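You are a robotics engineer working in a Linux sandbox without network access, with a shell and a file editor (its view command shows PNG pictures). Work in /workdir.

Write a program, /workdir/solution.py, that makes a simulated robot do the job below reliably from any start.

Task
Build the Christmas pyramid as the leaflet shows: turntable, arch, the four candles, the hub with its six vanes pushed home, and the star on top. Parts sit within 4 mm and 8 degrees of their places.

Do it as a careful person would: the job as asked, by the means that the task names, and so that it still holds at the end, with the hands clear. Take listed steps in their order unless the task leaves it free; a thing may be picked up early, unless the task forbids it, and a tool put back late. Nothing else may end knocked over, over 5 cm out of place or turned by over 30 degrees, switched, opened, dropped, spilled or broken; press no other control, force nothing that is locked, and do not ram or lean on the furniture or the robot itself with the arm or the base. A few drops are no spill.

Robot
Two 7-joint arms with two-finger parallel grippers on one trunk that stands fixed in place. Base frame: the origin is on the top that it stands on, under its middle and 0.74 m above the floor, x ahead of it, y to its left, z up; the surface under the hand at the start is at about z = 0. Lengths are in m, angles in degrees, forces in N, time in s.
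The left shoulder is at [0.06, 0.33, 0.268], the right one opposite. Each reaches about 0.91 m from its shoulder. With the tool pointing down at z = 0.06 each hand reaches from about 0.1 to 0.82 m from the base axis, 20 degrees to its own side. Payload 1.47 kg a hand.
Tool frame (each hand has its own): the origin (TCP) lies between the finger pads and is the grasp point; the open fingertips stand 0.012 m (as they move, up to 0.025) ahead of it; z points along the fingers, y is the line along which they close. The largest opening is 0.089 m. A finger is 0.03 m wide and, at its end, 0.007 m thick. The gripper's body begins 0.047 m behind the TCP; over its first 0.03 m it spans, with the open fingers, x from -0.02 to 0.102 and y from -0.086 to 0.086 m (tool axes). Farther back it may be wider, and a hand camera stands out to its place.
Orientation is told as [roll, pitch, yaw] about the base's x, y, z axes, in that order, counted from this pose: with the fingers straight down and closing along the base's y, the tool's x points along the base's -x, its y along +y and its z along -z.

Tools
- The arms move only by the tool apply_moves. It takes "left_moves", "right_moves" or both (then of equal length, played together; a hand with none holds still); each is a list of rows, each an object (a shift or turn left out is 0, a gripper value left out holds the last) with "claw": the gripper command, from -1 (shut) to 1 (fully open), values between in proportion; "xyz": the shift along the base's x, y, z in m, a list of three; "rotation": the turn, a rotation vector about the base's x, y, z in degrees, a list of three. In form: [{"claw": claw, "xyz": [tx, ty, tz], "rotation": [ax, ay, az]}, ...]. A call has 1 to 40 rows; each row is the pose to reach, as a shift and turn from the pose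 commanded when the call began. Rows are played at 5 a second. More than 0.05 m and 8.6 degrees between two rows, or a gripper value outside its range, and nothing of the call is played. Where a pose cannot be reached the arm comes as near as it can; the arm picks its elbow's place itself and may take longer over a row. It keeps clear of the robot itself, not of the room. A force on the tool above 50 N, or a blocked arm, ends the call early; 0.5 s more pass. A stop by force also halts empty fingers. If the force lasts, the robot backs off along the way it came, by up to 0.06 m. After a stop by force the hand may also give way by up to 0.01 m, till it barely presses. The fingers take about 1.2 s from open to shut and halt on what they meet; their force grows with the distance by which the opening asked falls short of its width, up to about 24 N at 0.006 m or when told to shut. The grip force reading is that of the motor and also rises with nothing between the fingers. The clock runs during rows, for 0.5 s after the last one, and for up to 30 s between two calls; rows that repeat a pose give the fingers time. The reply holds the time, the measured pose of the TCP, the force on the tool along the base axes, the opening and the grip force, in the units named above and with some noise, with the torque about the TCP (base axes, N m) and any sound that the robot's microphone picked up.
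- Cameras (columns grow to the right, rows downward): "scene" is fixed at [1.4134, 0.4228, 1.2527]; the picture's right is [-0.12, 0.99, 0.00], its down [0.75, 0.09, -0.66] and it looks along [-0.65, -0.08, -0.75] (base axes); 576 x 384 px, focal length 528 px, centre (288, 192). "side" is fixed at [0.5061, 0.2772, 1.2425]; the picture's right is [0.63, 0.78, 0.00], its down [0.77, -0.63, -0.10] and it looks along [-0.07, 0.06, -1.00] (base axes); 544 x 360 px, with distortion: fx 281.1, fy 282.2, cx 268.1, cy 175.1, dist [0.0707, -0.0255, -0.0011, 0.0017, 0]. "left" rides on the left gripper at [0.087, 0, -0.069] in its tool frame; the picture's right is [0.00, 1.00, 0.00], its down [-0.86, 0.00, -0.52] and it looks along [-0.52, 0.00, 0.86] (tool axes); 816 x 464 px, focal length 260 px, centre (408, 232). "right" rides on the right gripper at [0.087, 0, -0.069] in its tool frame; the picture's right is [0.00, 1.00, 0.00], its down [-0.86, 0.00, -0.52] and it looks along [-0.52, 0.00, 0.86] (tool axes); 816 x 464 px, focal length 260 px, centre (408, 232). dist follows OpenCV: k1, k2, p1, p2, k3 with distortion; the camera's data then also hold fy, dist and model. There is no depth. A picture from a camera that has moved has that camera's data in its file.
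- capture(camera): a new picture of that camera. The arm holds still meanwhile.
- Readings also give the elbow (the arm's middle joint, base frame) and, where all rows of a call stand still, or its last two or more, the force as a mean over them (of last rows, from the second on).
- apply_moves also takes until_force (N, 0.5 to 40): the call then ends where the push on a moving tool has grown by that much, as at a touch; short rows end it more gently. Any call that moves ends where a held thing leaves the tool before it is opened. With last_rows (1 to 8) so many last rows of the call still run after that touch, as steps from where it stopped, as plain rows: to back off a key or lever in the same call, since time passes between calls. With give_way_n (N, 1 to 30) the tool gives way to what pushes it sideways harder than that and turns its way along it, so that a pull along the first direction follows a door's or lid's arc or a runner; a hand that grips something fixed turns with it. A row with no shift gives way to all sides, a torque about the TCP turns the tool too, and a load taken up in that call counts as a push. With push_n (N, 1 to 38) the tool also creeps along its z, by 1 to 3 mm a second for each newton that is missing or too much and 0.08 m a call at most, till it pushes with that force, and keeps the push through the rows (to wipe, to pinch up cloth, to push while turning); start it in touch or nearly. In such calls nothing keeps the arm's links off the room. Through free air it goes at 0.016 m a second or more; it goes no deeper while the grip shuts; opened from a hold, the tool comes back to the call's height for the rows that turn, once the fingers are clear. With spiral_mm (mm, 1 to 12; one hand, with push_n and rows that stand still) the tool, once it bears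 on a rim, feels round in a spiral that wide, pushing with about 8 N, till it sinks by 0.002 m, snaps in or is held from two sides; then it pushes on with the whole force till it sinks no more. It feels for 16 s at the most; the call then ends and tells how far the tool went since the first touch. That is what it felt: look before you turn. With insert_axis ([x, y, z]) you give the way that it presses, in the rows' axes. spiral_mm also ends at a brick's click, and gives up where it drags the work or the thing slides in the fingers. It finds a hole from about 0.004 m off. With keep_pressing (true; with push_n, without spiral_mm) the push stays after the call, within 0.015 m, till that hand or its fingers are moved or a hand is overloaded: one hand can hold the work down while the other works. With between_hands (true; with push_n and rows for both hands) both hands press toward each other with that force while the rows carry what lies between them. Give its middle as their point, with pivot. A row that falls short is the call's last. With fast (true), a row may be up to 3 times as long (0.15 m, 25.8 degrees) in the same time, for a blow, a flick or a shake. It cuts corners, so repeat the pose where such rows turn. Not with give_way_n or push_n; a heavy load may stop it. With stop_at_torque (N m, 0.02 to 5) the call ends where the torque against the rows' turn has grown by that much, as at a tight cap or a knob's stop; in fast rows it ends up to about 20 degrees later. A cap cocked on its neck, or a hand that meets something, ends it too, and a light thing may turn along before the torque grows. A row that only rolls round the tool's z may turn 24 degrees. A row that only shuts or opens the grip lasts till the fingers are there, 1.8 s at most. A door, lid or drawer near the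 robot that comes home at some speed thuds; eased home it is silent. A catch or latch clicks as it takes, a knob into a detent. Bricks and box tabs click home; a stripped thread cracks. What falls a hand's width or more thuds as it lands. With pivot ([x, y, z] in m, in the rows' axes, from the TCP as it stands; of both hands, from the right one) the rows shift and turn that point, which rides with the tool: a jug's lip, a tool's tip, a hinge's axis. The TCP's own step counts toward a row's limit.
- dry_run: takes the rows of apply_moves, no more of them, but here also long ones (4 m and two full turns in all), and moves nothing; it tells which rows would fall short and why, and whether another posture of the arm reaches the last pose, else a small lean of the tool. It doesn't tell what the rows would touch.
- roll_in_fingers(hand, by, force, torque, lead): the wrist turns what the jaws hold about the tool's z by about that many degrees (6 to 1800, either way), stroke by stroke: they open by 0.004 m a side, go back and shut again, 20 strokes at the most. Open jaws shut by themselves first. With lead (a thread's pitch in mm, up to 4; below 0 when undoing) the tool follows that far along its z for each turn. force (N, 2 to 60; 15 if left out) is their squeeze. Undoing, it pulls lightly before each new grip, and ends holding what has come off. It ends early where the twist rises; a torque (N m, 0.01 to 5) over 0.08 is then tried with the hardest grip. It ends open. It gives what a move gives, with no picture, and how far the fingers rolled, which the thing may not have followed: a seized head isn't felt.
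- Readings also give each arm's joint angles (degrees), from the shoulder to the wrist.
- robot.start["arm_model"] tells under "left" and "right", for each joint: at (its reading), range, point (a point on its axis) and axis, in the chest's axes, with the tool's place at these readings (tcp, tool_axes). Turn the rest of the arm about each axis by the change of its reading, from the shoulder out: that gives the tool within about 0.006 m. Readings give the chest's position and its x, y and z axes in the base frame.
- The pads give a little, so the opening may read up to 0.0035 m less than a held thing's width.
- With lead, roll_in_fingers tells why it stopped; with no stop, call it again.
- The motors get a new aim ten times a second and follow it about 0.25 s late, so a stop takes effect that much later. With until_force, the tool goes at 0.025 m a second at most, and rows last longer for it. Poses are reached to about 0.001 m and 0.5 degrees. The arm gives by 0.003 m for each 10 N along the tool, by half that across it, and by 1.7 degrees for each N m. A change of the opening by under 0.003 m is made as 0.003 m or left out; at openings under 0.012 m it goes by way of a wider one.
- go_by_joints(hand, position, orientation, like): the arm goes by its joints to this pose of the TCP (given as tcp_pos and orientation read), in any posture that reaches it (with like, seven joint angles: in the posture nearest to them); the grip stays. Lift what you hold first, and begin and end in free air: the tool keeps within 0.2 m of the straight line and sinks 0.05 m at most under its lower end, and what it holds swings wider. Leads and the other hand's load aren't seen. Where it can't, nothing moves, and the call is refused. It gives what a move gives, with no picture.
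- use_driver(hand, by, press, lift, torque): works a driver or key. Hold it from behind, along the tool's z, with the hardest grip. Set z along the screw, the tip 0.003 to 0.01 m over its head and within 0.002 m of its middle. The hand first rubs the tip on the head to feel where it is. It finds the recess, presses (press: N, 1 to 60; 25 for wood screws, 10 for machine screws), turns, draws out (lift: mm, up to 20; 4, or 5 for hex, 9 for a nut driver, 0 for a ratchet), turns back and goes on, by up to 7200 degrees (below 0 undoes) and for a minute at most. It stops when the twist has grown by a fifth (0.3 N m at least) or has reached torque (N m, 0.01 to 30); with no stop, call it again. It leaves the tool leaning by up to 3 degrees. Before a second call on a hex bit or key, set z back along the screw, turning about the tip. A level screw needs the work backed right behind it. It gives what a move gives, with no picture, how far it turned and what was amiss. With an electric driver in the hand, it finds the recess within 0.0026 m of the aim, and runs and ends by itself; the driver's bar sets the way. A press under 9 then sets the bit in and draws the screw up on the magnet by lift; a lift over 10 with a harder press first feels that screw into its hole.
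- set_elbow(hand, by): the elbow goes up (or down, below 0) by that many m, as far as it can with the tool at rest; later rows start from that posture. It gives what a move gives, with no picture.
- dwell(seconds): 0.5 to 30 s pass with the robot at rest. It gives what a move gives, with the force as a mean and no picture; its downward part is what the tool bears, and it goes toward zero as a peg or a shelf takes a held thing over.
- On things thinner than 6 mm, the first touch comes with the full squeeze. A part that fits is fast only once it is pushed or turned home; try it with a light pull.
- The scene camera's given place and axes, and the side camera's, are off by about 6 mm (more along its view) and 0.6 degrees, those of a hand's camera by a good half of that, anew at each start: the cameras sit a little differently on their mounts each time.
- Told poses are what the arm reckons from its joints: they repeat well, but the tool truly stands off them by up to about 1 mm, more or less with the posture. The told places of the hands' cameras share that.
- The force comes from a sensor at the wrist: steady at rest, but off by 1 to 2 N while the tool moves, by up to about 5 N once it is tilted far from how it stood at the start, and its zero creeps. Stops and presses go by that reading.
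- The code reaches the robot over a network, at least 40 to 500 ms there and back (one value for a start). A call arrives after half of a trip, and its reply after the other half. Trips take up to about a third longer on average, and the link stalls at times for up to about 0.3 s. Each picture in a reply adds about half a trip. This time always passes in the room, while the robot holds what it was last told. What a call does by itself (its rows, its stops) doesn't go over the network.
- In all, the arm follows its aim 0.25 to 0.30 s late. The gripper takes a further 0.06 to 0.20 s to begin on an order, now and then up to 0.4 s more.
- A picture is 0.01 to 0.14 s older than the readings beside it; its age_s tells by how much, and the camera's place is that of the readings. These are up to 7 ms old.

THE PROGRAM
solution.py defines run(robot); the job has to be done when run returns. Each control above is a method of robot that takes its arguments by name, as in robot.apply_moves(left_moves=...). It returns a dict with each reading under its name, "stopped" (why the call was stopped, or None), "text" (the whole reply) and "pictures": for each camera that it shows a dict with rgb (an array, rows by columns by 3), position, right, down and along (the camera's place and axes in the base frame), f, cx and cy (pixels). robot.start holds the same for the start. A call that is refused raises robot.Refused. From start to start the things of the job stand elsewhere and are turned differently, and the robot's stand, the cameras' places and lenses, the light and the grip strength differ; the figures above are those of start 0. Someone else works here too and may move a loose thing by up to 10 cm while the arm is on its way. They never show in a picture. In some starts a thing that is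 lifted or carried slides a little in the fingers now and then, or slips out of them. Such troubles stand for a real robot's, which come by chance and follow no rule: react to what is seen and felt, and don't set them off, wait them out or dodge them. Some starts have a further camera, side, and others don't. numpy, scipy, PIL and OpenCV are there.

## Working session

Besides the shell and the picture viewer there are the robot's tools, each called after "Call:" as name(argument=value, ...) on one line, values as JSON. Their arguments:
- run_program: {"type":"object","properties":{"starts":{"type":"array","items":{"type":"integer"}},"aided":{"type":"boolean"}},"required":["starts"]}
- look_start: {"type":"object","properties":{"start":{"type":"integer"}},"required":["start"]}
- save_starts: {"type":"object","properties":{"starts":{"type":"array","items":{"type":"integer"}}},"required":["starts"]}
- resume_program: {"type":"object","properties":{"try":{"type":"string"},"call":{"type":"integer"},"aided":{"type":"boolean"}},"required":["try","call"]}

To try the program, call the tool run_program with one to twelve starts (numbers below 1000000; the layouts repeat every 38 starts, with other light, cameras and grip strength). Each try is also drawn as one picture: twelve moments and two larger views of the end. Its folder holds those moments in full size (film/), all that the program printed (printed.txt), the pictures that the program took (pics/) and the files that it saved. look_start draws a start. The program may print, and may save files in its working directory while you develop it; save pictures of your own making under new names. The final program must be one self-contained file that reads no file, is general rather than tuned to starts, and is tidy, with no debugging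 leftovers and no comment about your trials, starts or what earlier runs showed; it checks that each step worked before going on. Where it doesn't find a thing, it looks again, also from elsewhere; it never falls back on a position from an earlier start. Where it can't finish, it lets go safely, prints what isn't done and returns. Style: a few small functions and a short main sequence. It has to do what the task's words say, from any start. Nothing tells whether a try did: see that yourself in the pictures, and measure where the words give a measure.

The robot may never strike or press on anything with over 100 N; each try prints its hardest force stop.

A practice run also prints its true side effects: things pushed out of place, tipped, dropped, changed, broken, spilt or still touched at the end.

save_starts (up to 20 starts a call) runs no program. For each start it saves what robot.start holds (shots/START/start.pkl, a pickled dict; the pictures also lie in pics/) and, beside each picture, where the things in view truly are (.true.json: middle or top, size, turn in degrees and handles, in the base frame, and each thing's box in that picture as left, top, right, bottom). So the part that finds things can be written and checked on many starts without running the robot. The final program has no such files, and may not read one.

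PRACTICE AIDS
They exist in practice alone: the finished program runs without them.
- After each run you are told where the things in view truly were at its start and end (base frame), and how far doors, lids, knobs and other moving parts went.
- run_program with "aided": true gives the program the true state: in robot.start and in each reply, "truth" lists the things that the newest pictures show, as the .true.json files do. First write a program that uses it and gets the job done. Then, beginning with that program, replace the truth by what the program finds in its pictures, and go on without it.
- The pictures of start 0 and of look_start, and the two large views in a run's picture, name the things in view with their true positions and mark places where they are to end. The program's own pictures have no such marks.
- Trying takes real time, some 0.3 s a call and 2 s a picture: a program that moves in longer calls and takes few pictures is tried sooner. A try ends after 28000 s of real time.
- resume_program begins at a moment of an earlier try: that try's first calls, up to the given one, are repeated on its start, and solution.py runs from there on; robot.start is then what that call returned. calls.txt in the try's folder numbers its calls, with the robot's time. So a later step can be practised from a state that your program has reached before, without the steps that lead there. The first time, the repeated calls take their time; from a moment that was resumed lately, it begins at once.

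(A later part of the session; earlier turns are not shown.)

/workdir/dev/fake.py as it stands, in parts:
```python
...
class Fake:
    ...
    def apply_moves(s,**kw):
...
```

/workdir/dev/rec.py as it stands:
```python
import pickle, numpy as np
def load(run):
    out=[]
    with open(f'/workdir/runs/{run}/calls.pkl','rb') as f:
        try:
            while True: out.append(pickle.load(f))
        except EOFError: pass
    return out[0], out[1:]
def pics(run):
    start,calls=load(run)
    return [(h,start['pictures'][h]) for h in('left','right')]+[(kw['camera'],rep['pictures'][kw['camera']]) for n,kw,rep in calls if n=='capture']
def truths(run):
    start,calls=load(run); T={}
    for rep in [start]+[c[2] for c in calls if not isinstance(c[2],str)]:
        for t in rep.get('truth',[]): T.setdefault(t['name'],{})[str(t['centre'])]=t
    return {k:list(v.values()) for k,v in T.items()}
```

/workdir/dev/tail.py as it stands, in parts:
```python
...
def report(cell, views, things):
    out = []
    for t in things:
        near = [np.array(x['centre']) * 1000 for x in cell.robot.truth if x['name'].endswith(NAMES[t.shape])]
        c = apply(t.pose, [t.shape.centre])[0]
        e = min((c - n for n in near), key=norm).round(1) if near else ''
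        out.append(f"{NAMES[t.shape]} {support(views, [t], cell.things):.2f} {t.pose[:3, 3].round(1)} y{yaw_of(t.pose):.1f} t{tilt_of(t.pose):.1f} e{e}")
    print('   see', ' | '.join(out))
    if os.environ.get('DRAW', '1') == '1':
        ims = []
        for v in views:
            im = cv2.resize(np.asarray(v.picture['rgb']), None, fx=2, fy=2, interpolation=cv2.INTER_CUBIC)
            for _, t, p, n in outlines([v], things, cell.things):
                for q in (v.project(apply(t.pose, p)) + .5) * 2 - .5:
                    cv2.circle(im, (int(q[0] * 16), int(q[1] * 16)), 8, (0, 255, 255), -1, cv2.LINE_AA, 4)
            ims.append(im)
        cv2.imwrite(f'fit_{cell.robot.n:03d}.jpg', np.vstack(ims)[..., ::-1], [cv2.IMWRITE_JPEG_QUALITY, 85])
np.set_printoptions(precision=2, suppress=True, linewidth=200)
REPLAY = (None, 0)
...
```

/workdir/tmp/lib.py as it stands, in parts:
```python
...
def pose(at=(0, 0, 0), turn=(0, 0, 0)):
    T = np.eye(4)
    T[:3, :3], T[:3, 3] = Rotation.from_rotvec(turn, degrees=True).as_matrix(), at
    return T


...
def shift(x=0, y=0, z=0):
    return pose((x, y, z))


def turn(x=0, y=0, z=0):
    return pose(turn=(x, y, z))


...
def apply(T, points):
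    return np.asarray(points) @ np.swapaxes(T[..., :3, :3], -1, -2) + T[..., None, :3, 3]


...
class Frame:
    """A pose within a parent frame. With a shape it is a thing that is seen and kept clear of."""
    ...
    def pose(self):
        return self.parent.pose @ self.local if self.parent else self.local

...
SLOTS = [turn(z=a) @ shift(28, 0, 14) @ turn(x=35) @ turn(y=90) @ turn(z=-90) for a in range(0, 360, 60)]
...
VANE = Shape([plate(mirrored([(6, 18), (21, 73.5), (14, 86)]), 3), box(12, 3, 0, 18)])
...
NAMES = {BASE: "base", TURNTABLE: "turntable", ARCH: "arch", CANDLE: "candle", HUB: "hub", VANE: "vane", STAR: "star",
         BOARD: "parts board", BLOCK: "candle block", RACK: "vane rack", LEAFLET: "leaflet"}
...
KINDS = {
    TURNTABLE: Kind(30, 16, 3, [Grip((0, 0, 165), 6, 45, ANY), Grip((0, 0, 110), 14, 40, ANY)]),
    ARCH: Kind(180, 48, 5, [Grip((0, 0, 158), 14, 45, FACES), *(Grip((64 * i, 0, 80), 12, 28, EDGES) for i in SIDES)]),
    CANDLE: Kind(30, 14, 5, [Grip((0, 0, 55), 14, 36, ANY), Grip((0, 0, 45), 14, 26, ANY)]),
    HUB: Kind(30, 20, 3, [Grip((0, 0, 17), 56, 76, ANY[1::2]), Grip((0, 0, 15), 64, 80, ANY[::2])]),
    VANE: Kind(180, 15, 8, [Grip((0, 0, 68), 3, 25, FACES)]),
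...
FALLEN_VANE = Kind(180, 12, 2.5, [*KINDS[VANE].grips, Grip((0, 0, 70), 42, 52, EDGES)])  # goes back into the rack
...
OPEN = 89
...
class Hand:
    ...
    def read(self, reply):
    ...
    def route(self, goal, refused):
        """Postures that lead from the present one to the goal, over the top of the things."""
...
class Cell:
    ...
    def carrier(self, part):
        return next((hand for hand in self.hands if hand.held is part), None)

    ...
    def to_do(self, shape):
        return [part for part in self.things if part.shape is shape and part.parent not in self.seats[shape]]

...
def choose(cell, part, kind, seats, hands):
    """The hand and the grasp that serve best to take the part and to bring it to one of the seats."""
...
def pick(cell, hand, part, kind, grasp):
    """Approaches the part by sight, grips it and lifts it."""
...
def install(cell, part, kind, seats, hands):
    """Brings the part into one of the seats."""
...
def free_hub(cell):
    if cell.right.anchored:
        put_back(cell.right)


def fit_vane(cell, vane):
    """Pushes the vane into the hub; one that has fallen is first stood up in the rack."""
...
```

```bash
cd /workdir && (OMP_NUM_THREADS=1 python dev/fake.py 1 2 3 4 5 6 7 8 9 10 11 12 13 14 15 16 17 > tmp/f0.txt & OMP_NUM_THREADS=1 python dev/fake.py 18 19 20 21 22 23 25 26 27 28 29 30 32 33 34 36 37 > tmp/f1.txt; wait); cat tmp/f0.txt tmp/f1.txt | sed -E 's/ sim [0-9]+ n [0-9]+//; s/ca([LR])/c\1/g; s/vaL/v/g' | cut -c1-220
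```

```text
1 27s tuR19 arL80 cL56 cL51 cL66 cL84 huL47 v125 v112 v103 v128 v121 v98 stL53 W 203 []  
2 28s tuL20 arR49 cL56 cL69 cL54 cL104 huL47 v108 v97 v86 v108 v95 v83 stL51 W 239 []  
3 33s tuR19 arL99 cL56 cL55 cL72 cL81 huL49 v126 v112 v105 v127 v108 v96 stL50 W 203 []  
4 28s tuR19 arR44 cL56 cL69 cL52 cL101 huL47 v109 v98 v112 v99 v92 v92 stL51 W 221 []  
5 32s tuL25 arL86 cL56 cL68 cL51 cL100 huL47 v132/10 v111 v97 v137/20 v119 v92 stL56 W 203 []  
6 29s tuR19 arR45 cL56 cL69 cL54 cL104 huL46 v132/10 v113 v104 v126/10 v107 v95 stL49 W 220 []  
7 27s tuR19 arL75 cL55 cL52 cL64 cL86 huL47 v129 v111 v112 v123 v107 v97 stL52 W 203 []  
8 17s tuR19 arL87 cL56 cL70 cL54 cL104 huL47 v126 v103 v93 v124 v94 v88 stL59 W 203 []  
9 21s tuR18 arR59 cL57 cL52 cL66 cL84 huL47 v148 v112 v100 v139/10 v112 v95 stL53 W 221 []  
10 30s tuL128 arR62 cL57 cL67 cL51 cL101 huL47 v115 v110 v108 v106 v98 v95 stL52 W 227 []  
11 25s tuL21 arL70 cL56 cL52 cL68 cL82 huL47 v113 v104 v114 v112 v97 v91 stL59 W 202 []  
12 27s tuR18 arR49 cL56 cL68 cL55 cL104 huL48 v125 v110 v98 v133 v111 v96 stR83/10 W 223 []  
13 28s tuL25 arR50 cL57 cL52 cL65 cL84 huL47 v137 v106 v94 v148/10 v105 v87 stR62/10 W 239 []  
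14 33s tuL77 arR56 cL56 cL70 cL54 cL104 huL47 v119 v110 v122/10 v111 v103 v106 stL54 W 239 []  
15 31s tuL65 arL67 cL56 cL51 cL67 cL83 huL47 v115 v104 v94 v117 v102 v91 stL51 W 216 []  
16 30s tuR19 arR71 cL57 cL65 cL51 cL101 huL47 v144 v119 v104 v150/30 v133/10 v104 stL50 W 223 []  
17 28s tuL25 arL83 cL57 cL50 cL66 cL83 huL52 v123 v109 v100 v123 v118 v95 stR101/40 W 203 []  
18 30s tuL116 arL52 cL57 cL51 cL65 cL83 huL47 v132/10 v113 v103 v127/10 v111 v95 stL54 W 203 []  
19 31s tuR18 arL95 cL56 cL52 cL69 cL82 huL47 v109 v98 v104 v106 v93 v89 stL50 W 203 []  
20 31s tuL77 arL56 cL57 cL65 cL53 cL100 huL47 v120 v109 v133 v116 v106 v96 stL61 W 216 []  
21 31s tuR18 arL96 cL56 cL67 cL53 cL101 huL48 v109 v99 v99 v107 v95 v84 stL56 W 203 []  
22 29s tuL73 arL48 cL59 cL55 cL69 cL81 huL47 v120 v105 v97 v113 v97 v92 stL59 W 203 []  
23 34s tuL81 arR50 cL66 cL54 cL73 cL110 huL48 v122 v106 v98 v133 v103 v92 stR46 W 244 []  
25 24s tuR18 arR46 cL58 cL50 cL65 cL83 huL47 v134 v118 v115 v144 v111 v104 stL51 W 221 []  
26 17s tuL78 arL55 cL58 cL54 cL68 cL81 huL46 v125 v110 v104 v128 v105 v96 stL51 W 203 []  
27 25s tuR21 arR50 cL56 cL69 cL51 cL100 huL48 v140 v114 v104 v128/10 v110 v97 stL56 W 221 []  
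28 30s tuR19 arL106/10 cL56 cL53 cL65 cL85 huL57 v137/10 v118 v110 v130/10 v112 v103 stR141/20 W 213 []  
29 31s tuR19 arL91 cL58 cL51 cL65 cL82 huL46 v119 v102 v89 v118/10 v99 v84 stR70/10 W 203 []  
30 28s tuR18 arR45 cL57 cL67 cL51 cL102 huL51 v121 v109 v142/10 v111 v100 v92 stL50 W 221 []  
32 28s tuL119 arL56 cL57 cL51 cL66 cL84 huL47 v118 v110 v111 v114 v101 v94 stL52 W 203 []  
33 28s tuR24 arR44 cL57 cL52 cL66 cL83 huL47 v115 v104 v91 v123 v105 v87 stL50 W 221 []  
34 30s tuL79 arL51 cL58 cL50 cL66 cL83 huL47 v156/10 v119 v117 v131 v110 v104 stL54 W 203 []  
36 30s tuR18 arL88 cL56 cL55 cL69 cL82 huL47 v142/10 v122 v111 v132/10 v112 v103 stL52 W 203 []  
37 28s tuR19 arL103 cL56 cL68 cL51 cL101 huL46 v117 v108 v91 v133 v103 v87 stL55 W 203 []  
```

```bash
cd /workdir && python - <<'E'
s=open('dev/tail.py').read()
s=s.replace('''np.set_printoptions(precision=2''','''DROP = {}
ONLY = ()
plain_approach, dropped = approach, []
def approach(cell, hand, seats):
    part = hand.held; name = NAMES[part.shape]
    if sum(p.shape is part.shape for p in dropped) < DROP.get(name, 0) and part not in dropped:
        dropped.append(part)
        rng = np.random.default_rng(int(abs(cell.robot.start['pictures']['left']['rgb'].sum())) + len(dropped))
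        def travel(goal):
            del hand.travel
            stops = [hand.posture, *hand.route(goal, [])]
            ends = np.cumsum([np.abs(b - a).max() for a, b in zip(stops, stops[1:])]); at = rng.uniform(.1, .7) * ends[-1]
            i = np.searchsorted(ends, at); share = (ends[i] - at) / np.abs(stops[i + 1] - stops[i]).max()
            for p in [*stops[1:i + 1], share * stops[i] + (1 - share) * stops[i + 1]]: hand.travel(p)
            print('DROP', name, part.pose[:3, 3])
            for claw in (2 * (hand.width + 14) / OPEN - 1, -1): cell.robot.apply_moves(**{hand.name + '_moves': [{'claw': claw}]})
            hand.travel(goal)
        hand.travel = travel
    return plain_approach(cell, hand, seats)
if ONLY:
    MISHAPS = 40
    def build(cell):
        for shape, seats in cell.seats.items():
            if NAMES[shape] in ONLY:
                if shape is VANE and 'hub' not in ONLY:
                    for vane in cell.to_do(VANE)[:DROP['vane']]:
                        while vane not in dropped or vane in cell.loose and cell.attempts[vane] < 5:
                            if vane in dropped: install(cell, vane, FALLEN_VANE, cell.homes[VANE], cell.hands)
                            else:
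                                pick(cell, cell.left, vane, KINDS[VANE], choose(cell, vane, KINDS[VANE], [seat := Frame(shift(*cell.base.pose[:2, 3], 198) @ turn(z=55) @ SLOTS[0], cell.base.parent.parent) if 0 else Frame(inv(cell.base.pose) @ shift(*cell.base.pose[:2, 3], 198) @ turn(z=55) @ SLOTS[0], cell.base)], [cell.left])[1])
                                approach(cell, cell.left, [seat])
                    continue
                while parts := [p for p in cell.to_do(shape) if cell.attempts[p] < 6]:
                    part = min(parts, key=lambda part: (not cell.carrier(part), cell.attempts[part] // 2))
                    fit_vane(cell, part) if shape is VANE else install(cell, part, KINDS[shape], seats, cell.hands)
                free_hub(cell)
np.set_printoptions(precision=2''')
s=s.replace("Frame(shift(*cell.base.pose[:2, 3], 198) @ turn(z=55) @ SLOTS[0], cell.base.parent.parent) if 0 else ","")
s=s.replace("c = apply(t.pose, [t.shape.centre])[0]","c = apply(t.pose, [t.shape.centre])[0]")
open('dev/tail.py','w').write(s)
E
cat > dev/mk.sh <<'E'
#!/bin/bash
# [DROP=dict] [ONLY=tuple] mk.sh [run calls]: development build, optionally fast-forwarding through the first calls of a recorded try
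cd /workdir
cat src/[1-6]*.py dev/tail.py > solution.py
cat src/[1-6]*.py > tmp/lib.py
if [ -n "$1" ]; then sed -i "s#^REPLAY = .*#REPLAY = ('/workdir/runs/$1/calls.pkl', $2)#" solution.py; fi
if [ -n "$DROP" ]; then sed -i "s#^DROP = .*#DROP = $DROP#" solution.py; fi
if [ -n "$ONLY" ]; then sed -i "s#^ONLY = .*#ONLY = $ONLY#" solution.py; fi
python -m py_compile solution.py
E
cat > dev/sum.sh <<'E'
#!/bin/bash
# sum.sh NNN: short account of each try of that run
cd /workdir
for d in runs/$1_*; do
OMP_NUM_THREADS=1 python dev/ev.py $(basename $d) | cut -c1-150 | grep -v "${2:-XXX}" | head -12
grep -E "^(=====|Trying|Not done|The pyr|DROP|   height|   REF|[A-Za-z<>_.]*(Error|Trouble))" $d/log.txt | sed -E 's/^   height \[ *[^ ]+ +[^ ]+ +([^ ]+) *\]/\1/; s/^===== (..).*/|\1/; s/^   REFUSED.*/REF/; s/^Trying again, as the /!/; s/ is not where it was/ gone/; s/([0-9])\.([0-9])[0-9]/\1.\2/g' | tr '\n' ' ' | cut -c1-1100; echo
grep 'leant' $d/log.txt | cut -c1-200 | head -3
done
E
dev/mk.sh
```

```text
(no output)
```

Call:
run_program(starts=[69,24,232], aided=true)

```text
start 69: the program ran to its end; ended at 737 s after 420 calls; force stops 0; side effects: none; picture: runs/028_start69/film.png
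truly, at the start (base frame, m): pyramid turntable middle [0.207, -0.007, 0.11], turned 53.0 degrees; pyramid arch middle [0.188, 0.104, 0.094], turned 53.0 degrees; pyramid hub middle [0.437, 0.013, 0.019], turned 47.0 degrees; pyramid star middle [0.189, 0.322, 0.026], turned 60.0 degrees; pyramid vane middle [0.63, 0.223, 0.055], turned -52.0 degrees; pyramid vane middle [0.678, 0.26, 0.055], turned -52.0 degrees; pyramid vane middle [0.725, 0.297, 0.055], turned -52.0 degrees; pyramid vane middle [0.6, 0.263, 0.055], turned -52.0 degrees; pyramid vane middle [0.647, 0.3, 0.055], turned -52.0 degrees; pyramid vane middle [0.694, 0.337, 0.055], turned -52.0 degrees; pyramid candle middle [0.522, 0.44, 0.049], turned 63.0 degrees; pyramid candle middle [0.541, 0.477, 0.049], turned 63.0 degrees; pyramid candle middle [0.56, 0.515, 0.049], turned 63.0 degrees; pyramid candle middle [0.578, 0.553, 0.049], turned 63.0 degrees; leaflet middle [0.369, 0.578, 0.133], turned 48.0 degrees; pyramid base middle [0.4, 0.237, 0.019], turned 45.0 degrees
truly, at the end (base frame, m): pyramid turntable middle [0.4, 0.236, 0.12], turned 50.0 degrees; pyramid arch middle [0.399, 0.236, 0.102], turned 45.0 degrees; pyramid hub middle [0.399, 0.237, 0.217], turned 11.0 degrees; pyramid star middle [0.399, 0.237, 0.25], turned 71.0 degrees; pyramid vane middle [0.455, 0.247, 0.212], turned 10.0 degrees; pyramid vane middle [0.436, 0.194, 0.212], turned -50.0 degrees; pyramid vane middle [0.381, 0.184, 0.212], turned -110.0 degrees; pyramid vane middle [0.344, 0.226, 0.212], turned -170.0 degrees; pyramid vane middle [0.363, 0.279, 0.212], turned 130.0 degrees; pyramid vane middle [0.418, 0.29, 0.212], turned 70.0 degrees; pyramid candle middle [0.318, 0.237, 0.057], turned 45.0 degrees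; pyramid candle middle [0.4, 0.317, 0.057], turned 165.0 degrees; pyramid candle middle [0.48, 0.236, 0.057], turned -12.0 degrees; pyramid candle middle [0.399, 0.156, 0.057], turned -45.0 degrees; leaflet middle [0.369, 0.578, 0.133], turned 48.0 degrees; candle block middle [0.55, 0.496, 0.012], turned 63.0 degrees

start 24: the program ran to its end; ended at 826 s after 445 calls; force stops 0; side effects: none; picture: runs/028_start24/film.png
truly, at the start (base frame, m): pyramid turntable middle [0.116, 0.175, 0.098], turned 52.0 degrees; pyramid arch middle [0.235, 0.109, 0.094], turned 43.0 degrees; pyramid hub middle [0.363, -0.049, 0.019], turned 33.0 degrees; pyramid star middle [0.057, 0.07, 0.026], turned 91.0 degrees; pyramid vane middle [0.65, 0.28, 0.055], turned -43.0 degrees; pyramid vane middle [0.691, 0.323, 0.055], turned -43.0 degrees; pyramid vane middle [0.733, 0.367, 0.055], turned -43.0 degrees; pyramid vane middle [0.614, 0.314, 0.055], turned -43.0 degrees; pyramid vane middle [0.655, 0.358, 0.055], turned -43.0 degrees; pyramid vane middle [0.696, 0.401, 0.055], turned -43.0 degrees; pyramid candle middle [0.471, 0.373, 0.049], turned 67.0 degrees; pyramid candle middle [0.488, 0.411, 0.049], turned 67.0 degrees; pyramid candle middle [0.504, 0.45, 0.049], turned 67.0 degrees; pyramid candle middle [0.521, 0.489, 0.049], turned 67.0 degrees; pyramid base middle [0.4, 0.237, 0.019], turned 45.0 degrees; parts board middle [0.266, 0.076, 0.015], turned 43.0 degrees
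truly, at the end (base frame, m): pyramid turntable middle [0.4, 0.236, 0.12], turned -164.0 degrees; pyramid arch middle [0.4, 0.237, 0.102], turned 45.0 degrees; pyramid hub middle [0.4, 0.237, 0.217], turned 30.0 degrees; pyramid star middle [0.4, 0.237, 0.25], turned -150.0 degrees; pyramid vane middle [0.4, 0.294, 0.212], turned 89.0 degrees; pyramid vane middle [0.351, 0.265, 0.212], turned 149.0 degrees; pyramid vane middle [0.351, 0.209, 0.212], turned -151.0 degrees; pyramid vane middle [0.4, 0.18, 0.212], turned -91.0 degrees; pyramid vane middle [0.45, 0.208, 0.212], turned -31.0 degrees; pyramid vane middle [0.449, 0.265, 0.212], turned 29.0 degrees; pyramid candle middle [0.319, 0.237, 0.057], turned -165.0 degrees; pyramid candle middle [0.4, 0.156, 0.057], turned -15.0 degrees; pyramid candle middle [0.481, 0.237, 0.057], turned -75.0 degrees; pyramid candle middle [0.4, 0.318, 0.057], turned 105.0 degrees; leaflet middle [0.41, 0.723, 0.133], turned 34.0 degrees; candle block middle [0.495, 0.431, 0.012], turned 66.0 degrees

start 232: the program ran to its end; ended at 906 s after 428 calls; force stops 0; side effects: none; picture: runs/028_start232/film.png
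truly, at the start (base frame, m): pyramid turntable middle [0.175, -0.018, 0.11], turned 119.0 degrees; pyramid arch middle [0.155, 0.082, 0.094], turned 40.0 degrees; pyramid hub middle [0.423, 0.05, 0.019], turned 45.0 degrees; pyramid star middle [0.25, -0.145, 0.026], turned -10.0 degrees; pyramid vane middle [0.655, 0.349, 0.055], turned -57.0 degrees; pyramid vane middle [0.706, 0.381, 0.055], turned -57.0 degrees; pyramid vane middle [0.756, 0.413, 0.055], turned -57.0 degrees; pyramid vane middle [0.628, 0.391, 0.055], turned -57.0 degrees; pyramid vane middle [0.679, 0.423, 0.055], turned -57.0 degrees; pyramid vane middle [0.729, 0.455, 0.055], turned -57.0 degrees; pyramid candle middle [0.468, 0.432, 0.049], turned 47.0 degrees; pyramid candle middle [0.497, 0.463, 0.049], turned 47.0 degrees; pyramid candle middle [0.526, 0.493, 0.049], turned 47.0 degrees; pyramid candle middle [0.555, 0.524, 0.049], turned 47.0 degrees; leaflet middle [0.359, 0.643, 0.133], turned 34.0 degrees; pyramid base middle [0.4, 0.237, 0.019], turned 45.0 degrees
truly, at the end (base frame, m): pyramid turntable middle [0.4, 0.236, 0.12], turned 76.0 degrees; pyramid arch middle [0.399, 0.236, 0.102], turned 45.0 degrees; pyramid hub middle [0.399, 0.237, 0.217], turned 17.0 degrees; pyramid star middle [0.399, 0.237, 0.25], turned 17.0 degrees; pyramid vane middle [0.413, 0.291, 0.212], turned 76.0 degrees; pyramid vane middle [0.359, 0.275, 0.212], turned 136.0 degrees; pyramid vane middle [0.345, 0.221, 0.212], turned -164.0 degrees; pyramid vane middle [0.386, 0.182, 0.212], turned -104.0 degrees; pyramid vane middle [0.44, 0.198, 0.212], turned -44.0 degrees; pyramid vane middle [0.454, 0.253, 0.212], turned 16.0 degrees; pyramid candle middle [0.4, 0.318, 0.057], turned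 105.0 degrees; pyramid candle middle [0.48, 0.237, 0.057], turned -75.0 degrees; pyramid candle middle [0.399, 0.156, 0.057], turned -15.0 degrees; pyramid candle middle [0.318, 0.236, 0.057], turned 165.0 degrees; leaflet middle [0.359, 0.643, 0.133], turned 34.0 degrees; candle block middle [0.512, 0.478, 0.012], turned 47.0 degrees
```

```bash
cd /workdir; dev/sum.sh 028; grep -h "glance" runs/028*/log.txt | awk '{print $2,$3,$4}' | sort -k2 | sed -E 's/(parts|vane|candle) (board|rack|block)/\2/' | awk '{a[$1]=a[$1]" "$2} END{for(k in a)print k,a[k]}'; sed -n '/===== star/,$p' runs/028_start69/log.txt | cut -c1-200 | head -40
```

```text
== 028_start232
  [50] right arch in hand [ 1.7  1.3 85.4] -> [ 1.3  0.5 87.5] tilt 21 go_by_joints tcp [382.3  29.  437.3]
  [236] left vane in hand [ 0.6  0.  33.6] -> [ 1.5 -0.1 39.1] tilt 69 go_by_joints tcp [352.8 701.6 446.2]
  [259] right hub in hand [ 1.6  0.8 23.9] -> [-0.5  1.6 23.6] tilt 1 apply_moves tcp [399.1 235.9 240.6]
  [299] left vane in hand [ 1.2  0.2 34. ] -> [-2.2 -0.6 37.9] tilt 145 go_by_joints tcp [433.2 362.1 211.3]
  vane radii [55.8 55.2 56.3 56.5 56.6 57.3]
|tu -0.0 |ar 0.5 |ca 0.3 |ca -1.3 |ca -0.5 |ca -0.6 |hu -1.0 |va 1.1 |va 2.2 -0.0 |va 0.6 |va REF -0.2 |va 15.3 14.8 0.2 |va REF 15.2 1.1 |st 0.4 The pyramid is built. 

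== 028_start24
  vane radii [57.  56.4 56.4 57.  57.8 56.4]
|tu -0.3 |ar 0.1 |ca 11.9 -0.2 |ca 12.2 0.7 |ca 12.4 0.8 |ca -0.5 |hu -0.3 |va 2.5 -0.6 |va 1.4 |va 1.2 |va 0.0 |va !vane gone. |va 0.6 |va 1.7 |st 0.1 The pyramid is built. 

== 028_start69
  [52] right arch in hand [-0.4 -0.1 85.5] -> [-1.7  0.3 89.4] tilt 18 go_by_joints tcp [439.9 -94.1 554.8]
  [243] left vane in hand [ 0.5 -0.  34.6] -> [-2.6  0.3 35.8] tilt 145 go_by_joints tcp [444.7 358.2 211.6]
  [271] left vane in hand [ 0.6 -0.4 34.2] -> [ 0.8 -0.5 50. ] tilt 90 apply_moves tcp [723.7 298.3 129. ]
  [272] left vane in hand [ 0.8 -0.5 50. ] -> [ 0.  -0.3 52.6] tilt 69 go_by_joints tcp [719.9 467.  350.3]
  [338] left vane in hand [ 0.1 -0.7 34.4] -> [-0.6  1.6 34.1] tilt 145 capture tcp [445.4 358.8 211.4]
  [392] star moved [188. 321.  26.] -> [189. 321.  63.] yaw 60.0
  [393] star moved [189. 321.  63.] -> [189. 321. 133.] yaw 60.0
  [394] star moved [189. 321. 133.] -> [190. 322. 213.] yaw 60.0
  [395] star moved [190. 322. 213.] -> [492. 295. 297.] yaw 20.0
  [396] star moved [492. 295. 297.] -> [386. 234. 332.] yaw 71.0
  [397] star moved [386. 234. 332.] -> [401. 232. 287.] yaw 71.0
|tu 0.3 |ar 0.1 |ca 0.0 |ca 0.7 |ca 11.4 -0.3 |ca 11.2 -0.6 |hu -0.9 |va 5.7 1.8 |va 1.8 |va 1.5 |va 1.1 |va 1.7 |va 5.3 2.3 |st 0.2 The pyramid is built. 

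star  0.25 0.28
arch  0.34
===== star
choose star left 278 pitch 30 grip 1 pad [ 0. 10.] 32
   [381 1632s/4.5] go_by_j right t=670.0 [ 369.5 -385.1  391.1] [-0.1, 0.1, 151.6] F [0.5, -0.3, -0.6] w 76.4 [-10 -30   0 118   0  92  18] 
   [382 1633s/1.5] apply_m left t=671.5 [440.7 354.5 210.7] [-92.1, 38.1, -20.0] F [0.5, -0.2, -0.7] w 52.0  
   [383 1636s/1.8] go_by_j left t=673.5 [381.6 419.2 285.1] [-45.2, 24.1, -0.6] F [-0.1, -0.1, -0.2] w 52.0 [-25   4 -10 109  26 110 153] 
   [384 1638s/2.0] go_by_j left t=675.3 [371.  129.3 352.4] [-90.9, 17.5, -40.0] F [1.0, -0.3, -0.9] w 52.0 [ 14  12 -18 115  63 126 151] 
   [385 1642s/4.1] go_by_j left t=679.3 [194.7 317.1 175. ] [0.1, -30.1, 149.7] F [0.0, -0.4, 0.1] w 52.0 [ 13 -40   4 160  -5  90 -14] 
   [386 1643s/1.1] go_by_j left t=680.4 [194.1 316.9 104.3] [0.1, -30.3, 149.8] F [0.2, -0.4, 0.2] w 52.0 [ 12 -32   5 167  -5  74 -12] 
   [387 1645s/1.6] capture left
   see star 0.62 [188.7 321.2   0.3] y-119.8 t0.0 e[-0.3 -0.8 -0.2]
   [388 1647s/2.3] apply_m left t=682.9 [193.7 318.8  69.4] [0.1, -30.1, 149.8] F [0.0, -0.5, 0.2] w 52.0  
   [389 1648s/1.4] capture left
   see star 0.57 [188.  321.4  -0.2] y-119.6 t0.1 e[-1.1 -0.6 -0.7]
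   [390 1652s/3.1] apply_m left t=686.1 [192.3 318.8  44.5] [0.1, -30.1, 149.8] F [0.1, -0.2, -0.2] w 52.0  
   [391 1654s/2.5] apply_m left t=688.0 [192.3 318.8  44.5] [0.1, -30.1, 149.7] F [-0.3, -0.4, -0.1] w 39.6  
   [392 1657s/3.0] apply_m left t=690.4 [192.9 319.   81.6] [0.1, -30.1, 149.7] F [-0.3, -0.7, -0.4] w 39.6  
   [393 1662s/3.1] go_by_j left t=693.0 [193.1 318.9 151.9] [0.1, -30.1, 149.8] F [-0.2, -0.2, -0.2] w 39.6 [ 12 -39   4 163  -5  85 -14] 
   [394 1663s/1.5] go_by_j left t=694.1 [193.5 319.2 231.5] [0.1, -30.1, 149.8] F [-0.2, -0.4, -0.3] w 39.6 [ 12 -44   4 152  -5 101 -15] 
   [395 1665s/2.1] go_by_j left t=695.8 [483.9 288.8 314.4] [-32.1, -21.6, 122.7] F [-0.1, -0.5, 0.2] w 39.6 [-16 -19  35 127 -30  66 -34] 
   [396 1668s/2.3] go_by_j left t=697.5 [385.5 233.5 352.1] [0.0, -15.3, 160.7] F [-0.7, -0.1, -0.1] w 39.6 [ 16 -13   1 109   0 100  -2] 
   [397 1669s/1.5] go_by_j left t=698.6 [405.2 229.9 306.5] [0.1, -30.0, 160.8] F [0.1, -0.7, -0.7] w 39.6 [ 16   3   1 100  -1 107  -2] 
   watch 92 13
   [398 1674s/4.7] go_by_j right t=702.5 [361.8 121.3 410.4] [0.0, -18.7, 71.1] F [0.6, -0.1, -0.5] w 76.4 [ 45  -1   9  94   6  69 162] 
   [399 1676s/1.7] capture left
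   [400 1677s/1.4] capture right
   see hub 0.70 [398.8 235.9 198. ] y10.8 t0.3 e[-0.3 -1.   0. ] | turntable 0.63 [398.9 234.8  21.5] y50.5 t1.8 e[-1.7  1.8 -0.5] | base 0.61 [398.9 236.   -0.2] y44.9 t0.2 e[-1.2 -1.   0.3] | star 0
   off [ 4.14  3.74 38.13] [1.57 0.26 0.09] slip [ 0.14 -0.04 10.09] [ 0.16  1.5  -0.11]
   [401 1682s/3.6] apply_m left t=705.9 [404.7 234.6 285.2] [0.6, -31.7, 160.5] F [-0.2, -0.2, -0.3] w 39.6  
   [402 1684s/1.7] capture left
   [403 1685s/1.5] capture right
   see hub 0.59 [398.9 236.  198. ] y10.8 t0.2 e[-0.1 -1.  -0. ] | turntable 0.62 [399.  234.9  21.6] y50.4 t1.5 e[-1.6  1.4 -0.4] | base 0.59 [399.1 236.2  -0.2] y45.2 t0.1 e[-0.9 -0.8  0.3] | star 0
   off [-0.02  0.78 16.72] [ 0.47 -0.26  0.01] slip [ 0.18 -0.07 10.06] [0.17 2.14 0.01]
   [404 1690s/2.7] apply_m left t=708.6 [403.7 234.5 285.4] [0.6, -31.7, 160.5] F [0.1, -0.4, -0.2] w 39.6  
   [405 1697s/7.7] apply_m left t=713.4 [404.2 235.3 268.9] [0.6, -31.7, 160.5] F [0.1, -0.2, 0.6] w 39.6  stopped in row 20 (left hand): the force on the tool changed by as much as was asked; the com
   height [-0.8   0.46  0.25]
   [406 1699s/1.8] apply_m left t=714.6 [404.3 235.3 268.8] [0.6, -31.7, 160.5] F [-0.2, 0.0, 0.0] w 52.0  
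   [407 1701s/2.0] apply_m left t=717.4 [426.4 228.  306.9] [0.6, -31.7, 160.5] F [-0.2, -0.2, -0.5] w 52.0  
   [408 1703s/1.4] capture left
   [409 1704s/1.7] capture right
   see star 0.66 [398.5 236.1 224.1] y-108.7 t0.6 e[-0.4 -0.7 -0.4] | hub 0.60 [398.7 235.6 198.1] y11.2 t0.7 e[-0.3 -1.1  0.1] | turntable 0.67 [399.1 235.   21.8] y50.5 t1.2 e[-1.6  0.8 -0.2] | base
```

View /workdir/runs/028_start69/film.png

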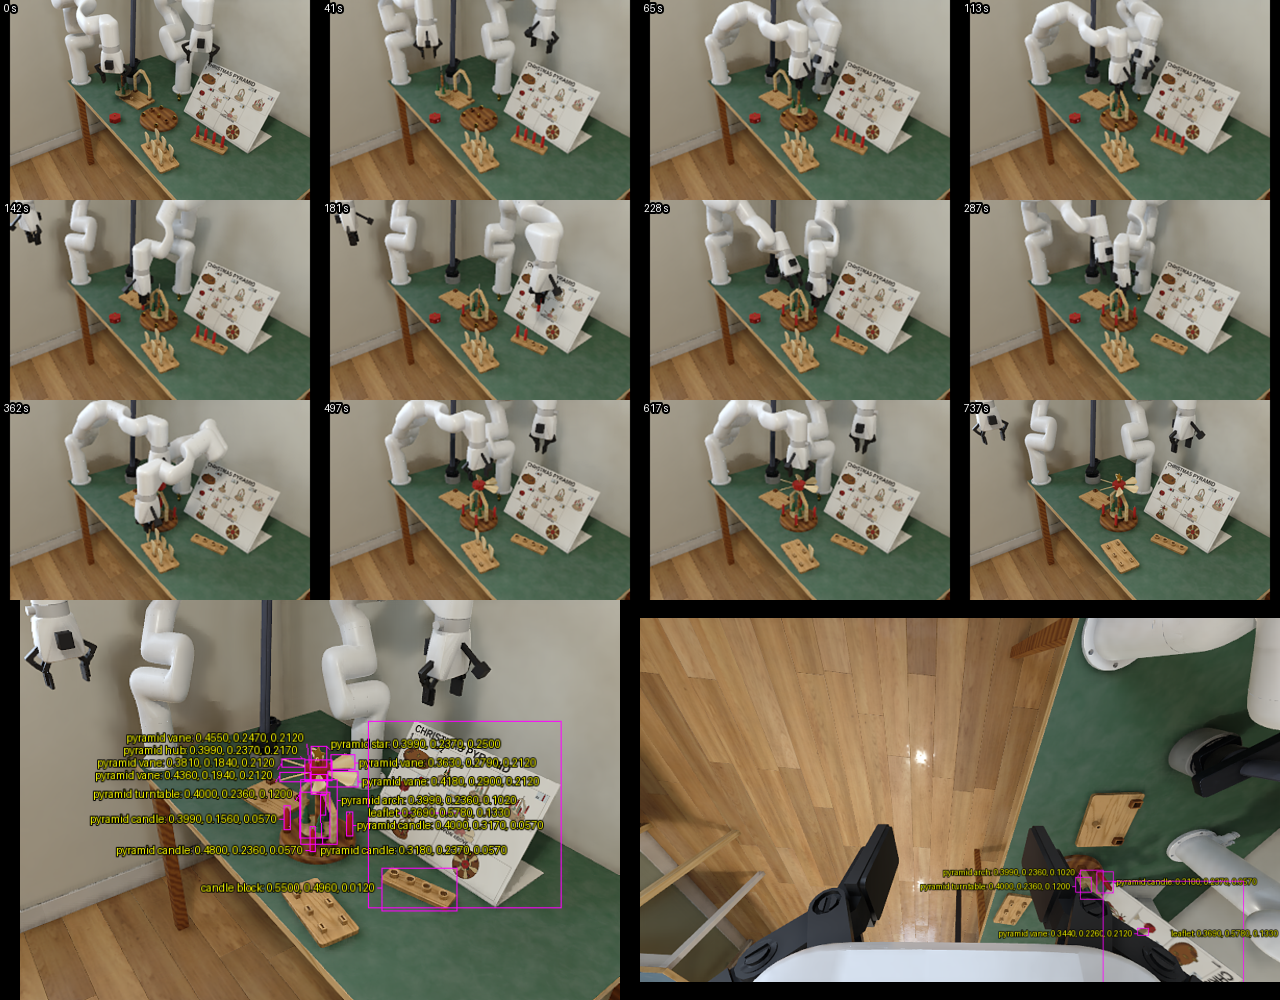

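```bash
cd /workdir && grep -n -B9 -A32 "Trying again" runs/028_start24/log.txt | cut -c1-250; cat dev/fits.py
```

```text
472-   [324 1265s/2.6] apply_m right t=581.0 [400.7 236.1 241. ] [-0.2, -0.2, -179.7] F [0.3, -0.5, -0.6] w 76.4  
473-   [325 1269s/4.4] apply_m right t=583.0 [400.8 236.1 241.2] [-0.2, -0.2, -179.7] F [0.3, -0.5, -0.4] w 56.0  
474-   [326 1280s/10.7] apply_m right t=585.8 [399.5 239.1 240.9] [1.4, -2.1, -119.9] F [0.1, -0.1, -0.1] w 56.0  
475-===== vane
476-choose vane left 106 pitch 0 grip 0 pad [ 0. 10.] 4
477-   [327 1286s/5.9] go_by_j left t=587.6 [318.7 510.3 540.3] [0.0, 0.0, -24.8] F [0.3, -0.9, 0.3] w 24.8 [-35 -16   0  80   0 117 120] 
478-   [328 1293s/7.4] go_by_j left t=589.6 [690.7 325.  148.8] [-0.1, -0.3, -133.3] F [0.2, -0.7, 0.7] w 24.8 [-21  39  30  79 -20  67  58] 
479-   [329 1295s/1.8] capture left
480-   see vane 0.28 [692.1 325.5  11.4] y-133.3 t0.7 e[-0.4  2.6 -0.6] | vane rack 0.68 [673.9 342.7  -0.6] y-133.3 t0.2 e[ 1.9  0.6 -1.6]
481:Trying again, as the vane is not where it was.
482-   [330 1299s/3.5] apply_m right t=591.4 [399.8 238.8 241.1] [1.4, -2.1, -119.9] F [0.1, 0.2, -0.4] w 76.4  
483-   [331 1302s/3.2] apply_m right t=593.6 [399.3 239.5 275.9] [1.4, -2.0, -119.9] F [0.1, 0.0, -0.3] w 76.4  right hand out of reach, approached as far as the arm can: row 8 (row 8: the arm is stretched; short by 0.005 m and 0.0 degrees)
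484-   [332 1306s/3.9] go_by_j right t=596.8 [ 370.2 -383.6  540. ] [0.2, -0.1, 169.7] F [0.3, -0.2, -0.5] w 76.4 [ -9 -16   0  80   0 117   1] 
485-   [333 1309s/2.7] go_by_j right t=599.2 [ 369.5 -384.4  390.3] [0.0, 0.0, 169.7] F [0.5, -0.1, -0.3] w 76.4 [ -9 -30  -1 118   0  92   1] 
486-   [334 1312s/2.7] go_by_j left t=601.1 [660.4 537.7 728.7] [58.9, 20.2, -94.6] F [0.9, -1.4, 0.3] w 24.8 [-43  22  39  36  -8  65  58] 
487-   [335 1315s/3.2] go_by_j left t=603.8 [457.9 392.2 477.9] [11.3, -10.5, 6.4] F [0.4, -0.5, 0.6] w 24.8 [-83 -38  48  96  23  95 155] 
488-   [336 1317s/2.1] go_by_j left t=605.6 [631.9 325.8 319.6] [0.3, 0.1, 0.1] F [0.3, -0.8, 0.5] w 24.8 [-130  -47   94   74   47   98  155] 
489-   [337 1319s/1.5] apply_m left t=607.4 [631.9 325.7 319.9] [0.2, -0.1, 0.1] F [0.3, -0.9, 0.5] w 88.8  
490-   [338 1320s/1.5] capture left
491-   [339 1324s/3.9] go_by_j left t=610.8 [470.1 366.1 508.1] [11.0, 7.2, -130.9] F [-0.1, -0.8, 0.4] w 88.8 [-40 -17  24  89  12  94  35] 
492-   [340 1328s/3.9] go_by_j left t=614.1 [692.5 265.2 320.2] [0.1, 0.0, 89.9] F [0.4, -1.1, 0.7] w 88.8 [  6  39   0  46   0  95 -84] 
493-   [341 1330s/1.7] capture left
494-   [342 1335s/5.3] go_by_j left t=618.4 [692.  385.6 320. ] [0.0, -0.2, -89.8] F [-0.2, -1.0, 0.7] w 88.8 [-4 38 -1 48  1 94 85] 
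495-   [343 1337s/1.6] capture left
496-   [344 1340s/3.5] go_by_j left t=620.9 [316.9 510.5 390.3] [0.1, -0.1, -60.0] F [0.4, -0.9, 0.5] w 88.8 [-35 -30   0 118   0  92  85] 
497-   [345 1344s/3.1] go_by_j left t=623.1 [449.7 399.8 320. ] [0.0, -0.1, -10.0] F [0.3, -0.9, 0.2] w 88.8 [-38 -18  23 118   7  78 153] 
498-   [346 1345s/1.8] capture left
499-      maybe [692.47 324.4   55.75] 2 211 0.54
500-      maybe [606.53 328.75  14.46] 99 276 0.17
501-      maybe [606.55 328.58  14.67] 100 261 0.18
502-      maybe [497.07 400.58  18.76] 81 305 0.2
503-      maybe [523.03 461.03  17.79] 86 380 0.19
504-      maybe [615.39 322.47  13.21] 90 339 0.19
505-      maybe [631.06 358.33  18.22] 94 346 0.18
506-      maybe [615.41 322.47  13.21] 90 339 0.2
507-find vane [692.04 325.44  12.77] -133.9 51 4
508-   see vane 0.54 [692.  325.4  12.8] y-133.9 t1.5 e[0.5 1.4 0.8]
509-   [347 1375s/16.4] go_by_j left t=638.6 [318.6 509.6 390.2] [0.1, -0.1, -25.2] F [0.5, -1.2, 0.6] w 88.8 [-36 -30   1 118   0  92 120] 
510-{-15: 9999, 0: 9999, 15: 273, 30: 196, 45: 127, 60: 108, 75: 104, 90: 100}
511-   [348 1383s/5.4] go_by_j right t=643.3 [398.1 237.2 269. ] [0.1, 0.1, -120.3] F [-0.1, -0.5, -1.2] w 76.4 [58 44  3 47 -2 89  0] 
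512-   [349 1385s/2.1] capture right
513-   see hub 0.83 [400.2 235.6 197.7] y89.8 t2.5 e[ 0.5 -0.9 -0.3] | turntable 0.72 [400.5 235.1  22.1] y-44.6 t0.2 e[ 0.3 -0.6  0.1] | base 0.72 [400.4 235.4   0.4] y45.0 t0.2 e[ 0.4 -1.6  0.9]
# fits.py run scale x0,y0,x1,y1 cols n...: crops (in camera pixels) of the saved overlays
import sys,cv2,numpy as np
run,sc,b,cols=sys.argv[1],float(sys.argv[2]),[2*int(x) for x in sys.argv[3].split(',')],int(sys.argv[4]); ims=[]
for n in sys.argv[5:]:
    full=cv2.imread(f'/workdir/runs/{run}/fit_{int(n):03d}.jpg')
    for k in range(0,len(full),928):
        im=cv2.resize(full[k:k+928][b[1]:b[3],b[0]:b[2]],None,fx=sc/2,fy=sc/2,interpolation=cv2.INTER_AREA if sc<2 else cv2.INTER_CUBIC); cv2.putText(im,n,(4,14),0,.5,(0,255,255),1); ims.append(im)
while len(ims)%cols: ims.append(ims[0]*0)
cv2.imwrite('/workdir/tmp/a.png',np.vstack([np.hstack(ims[i:i+cols]) for i in range(0,len(ims),cols)]))
```

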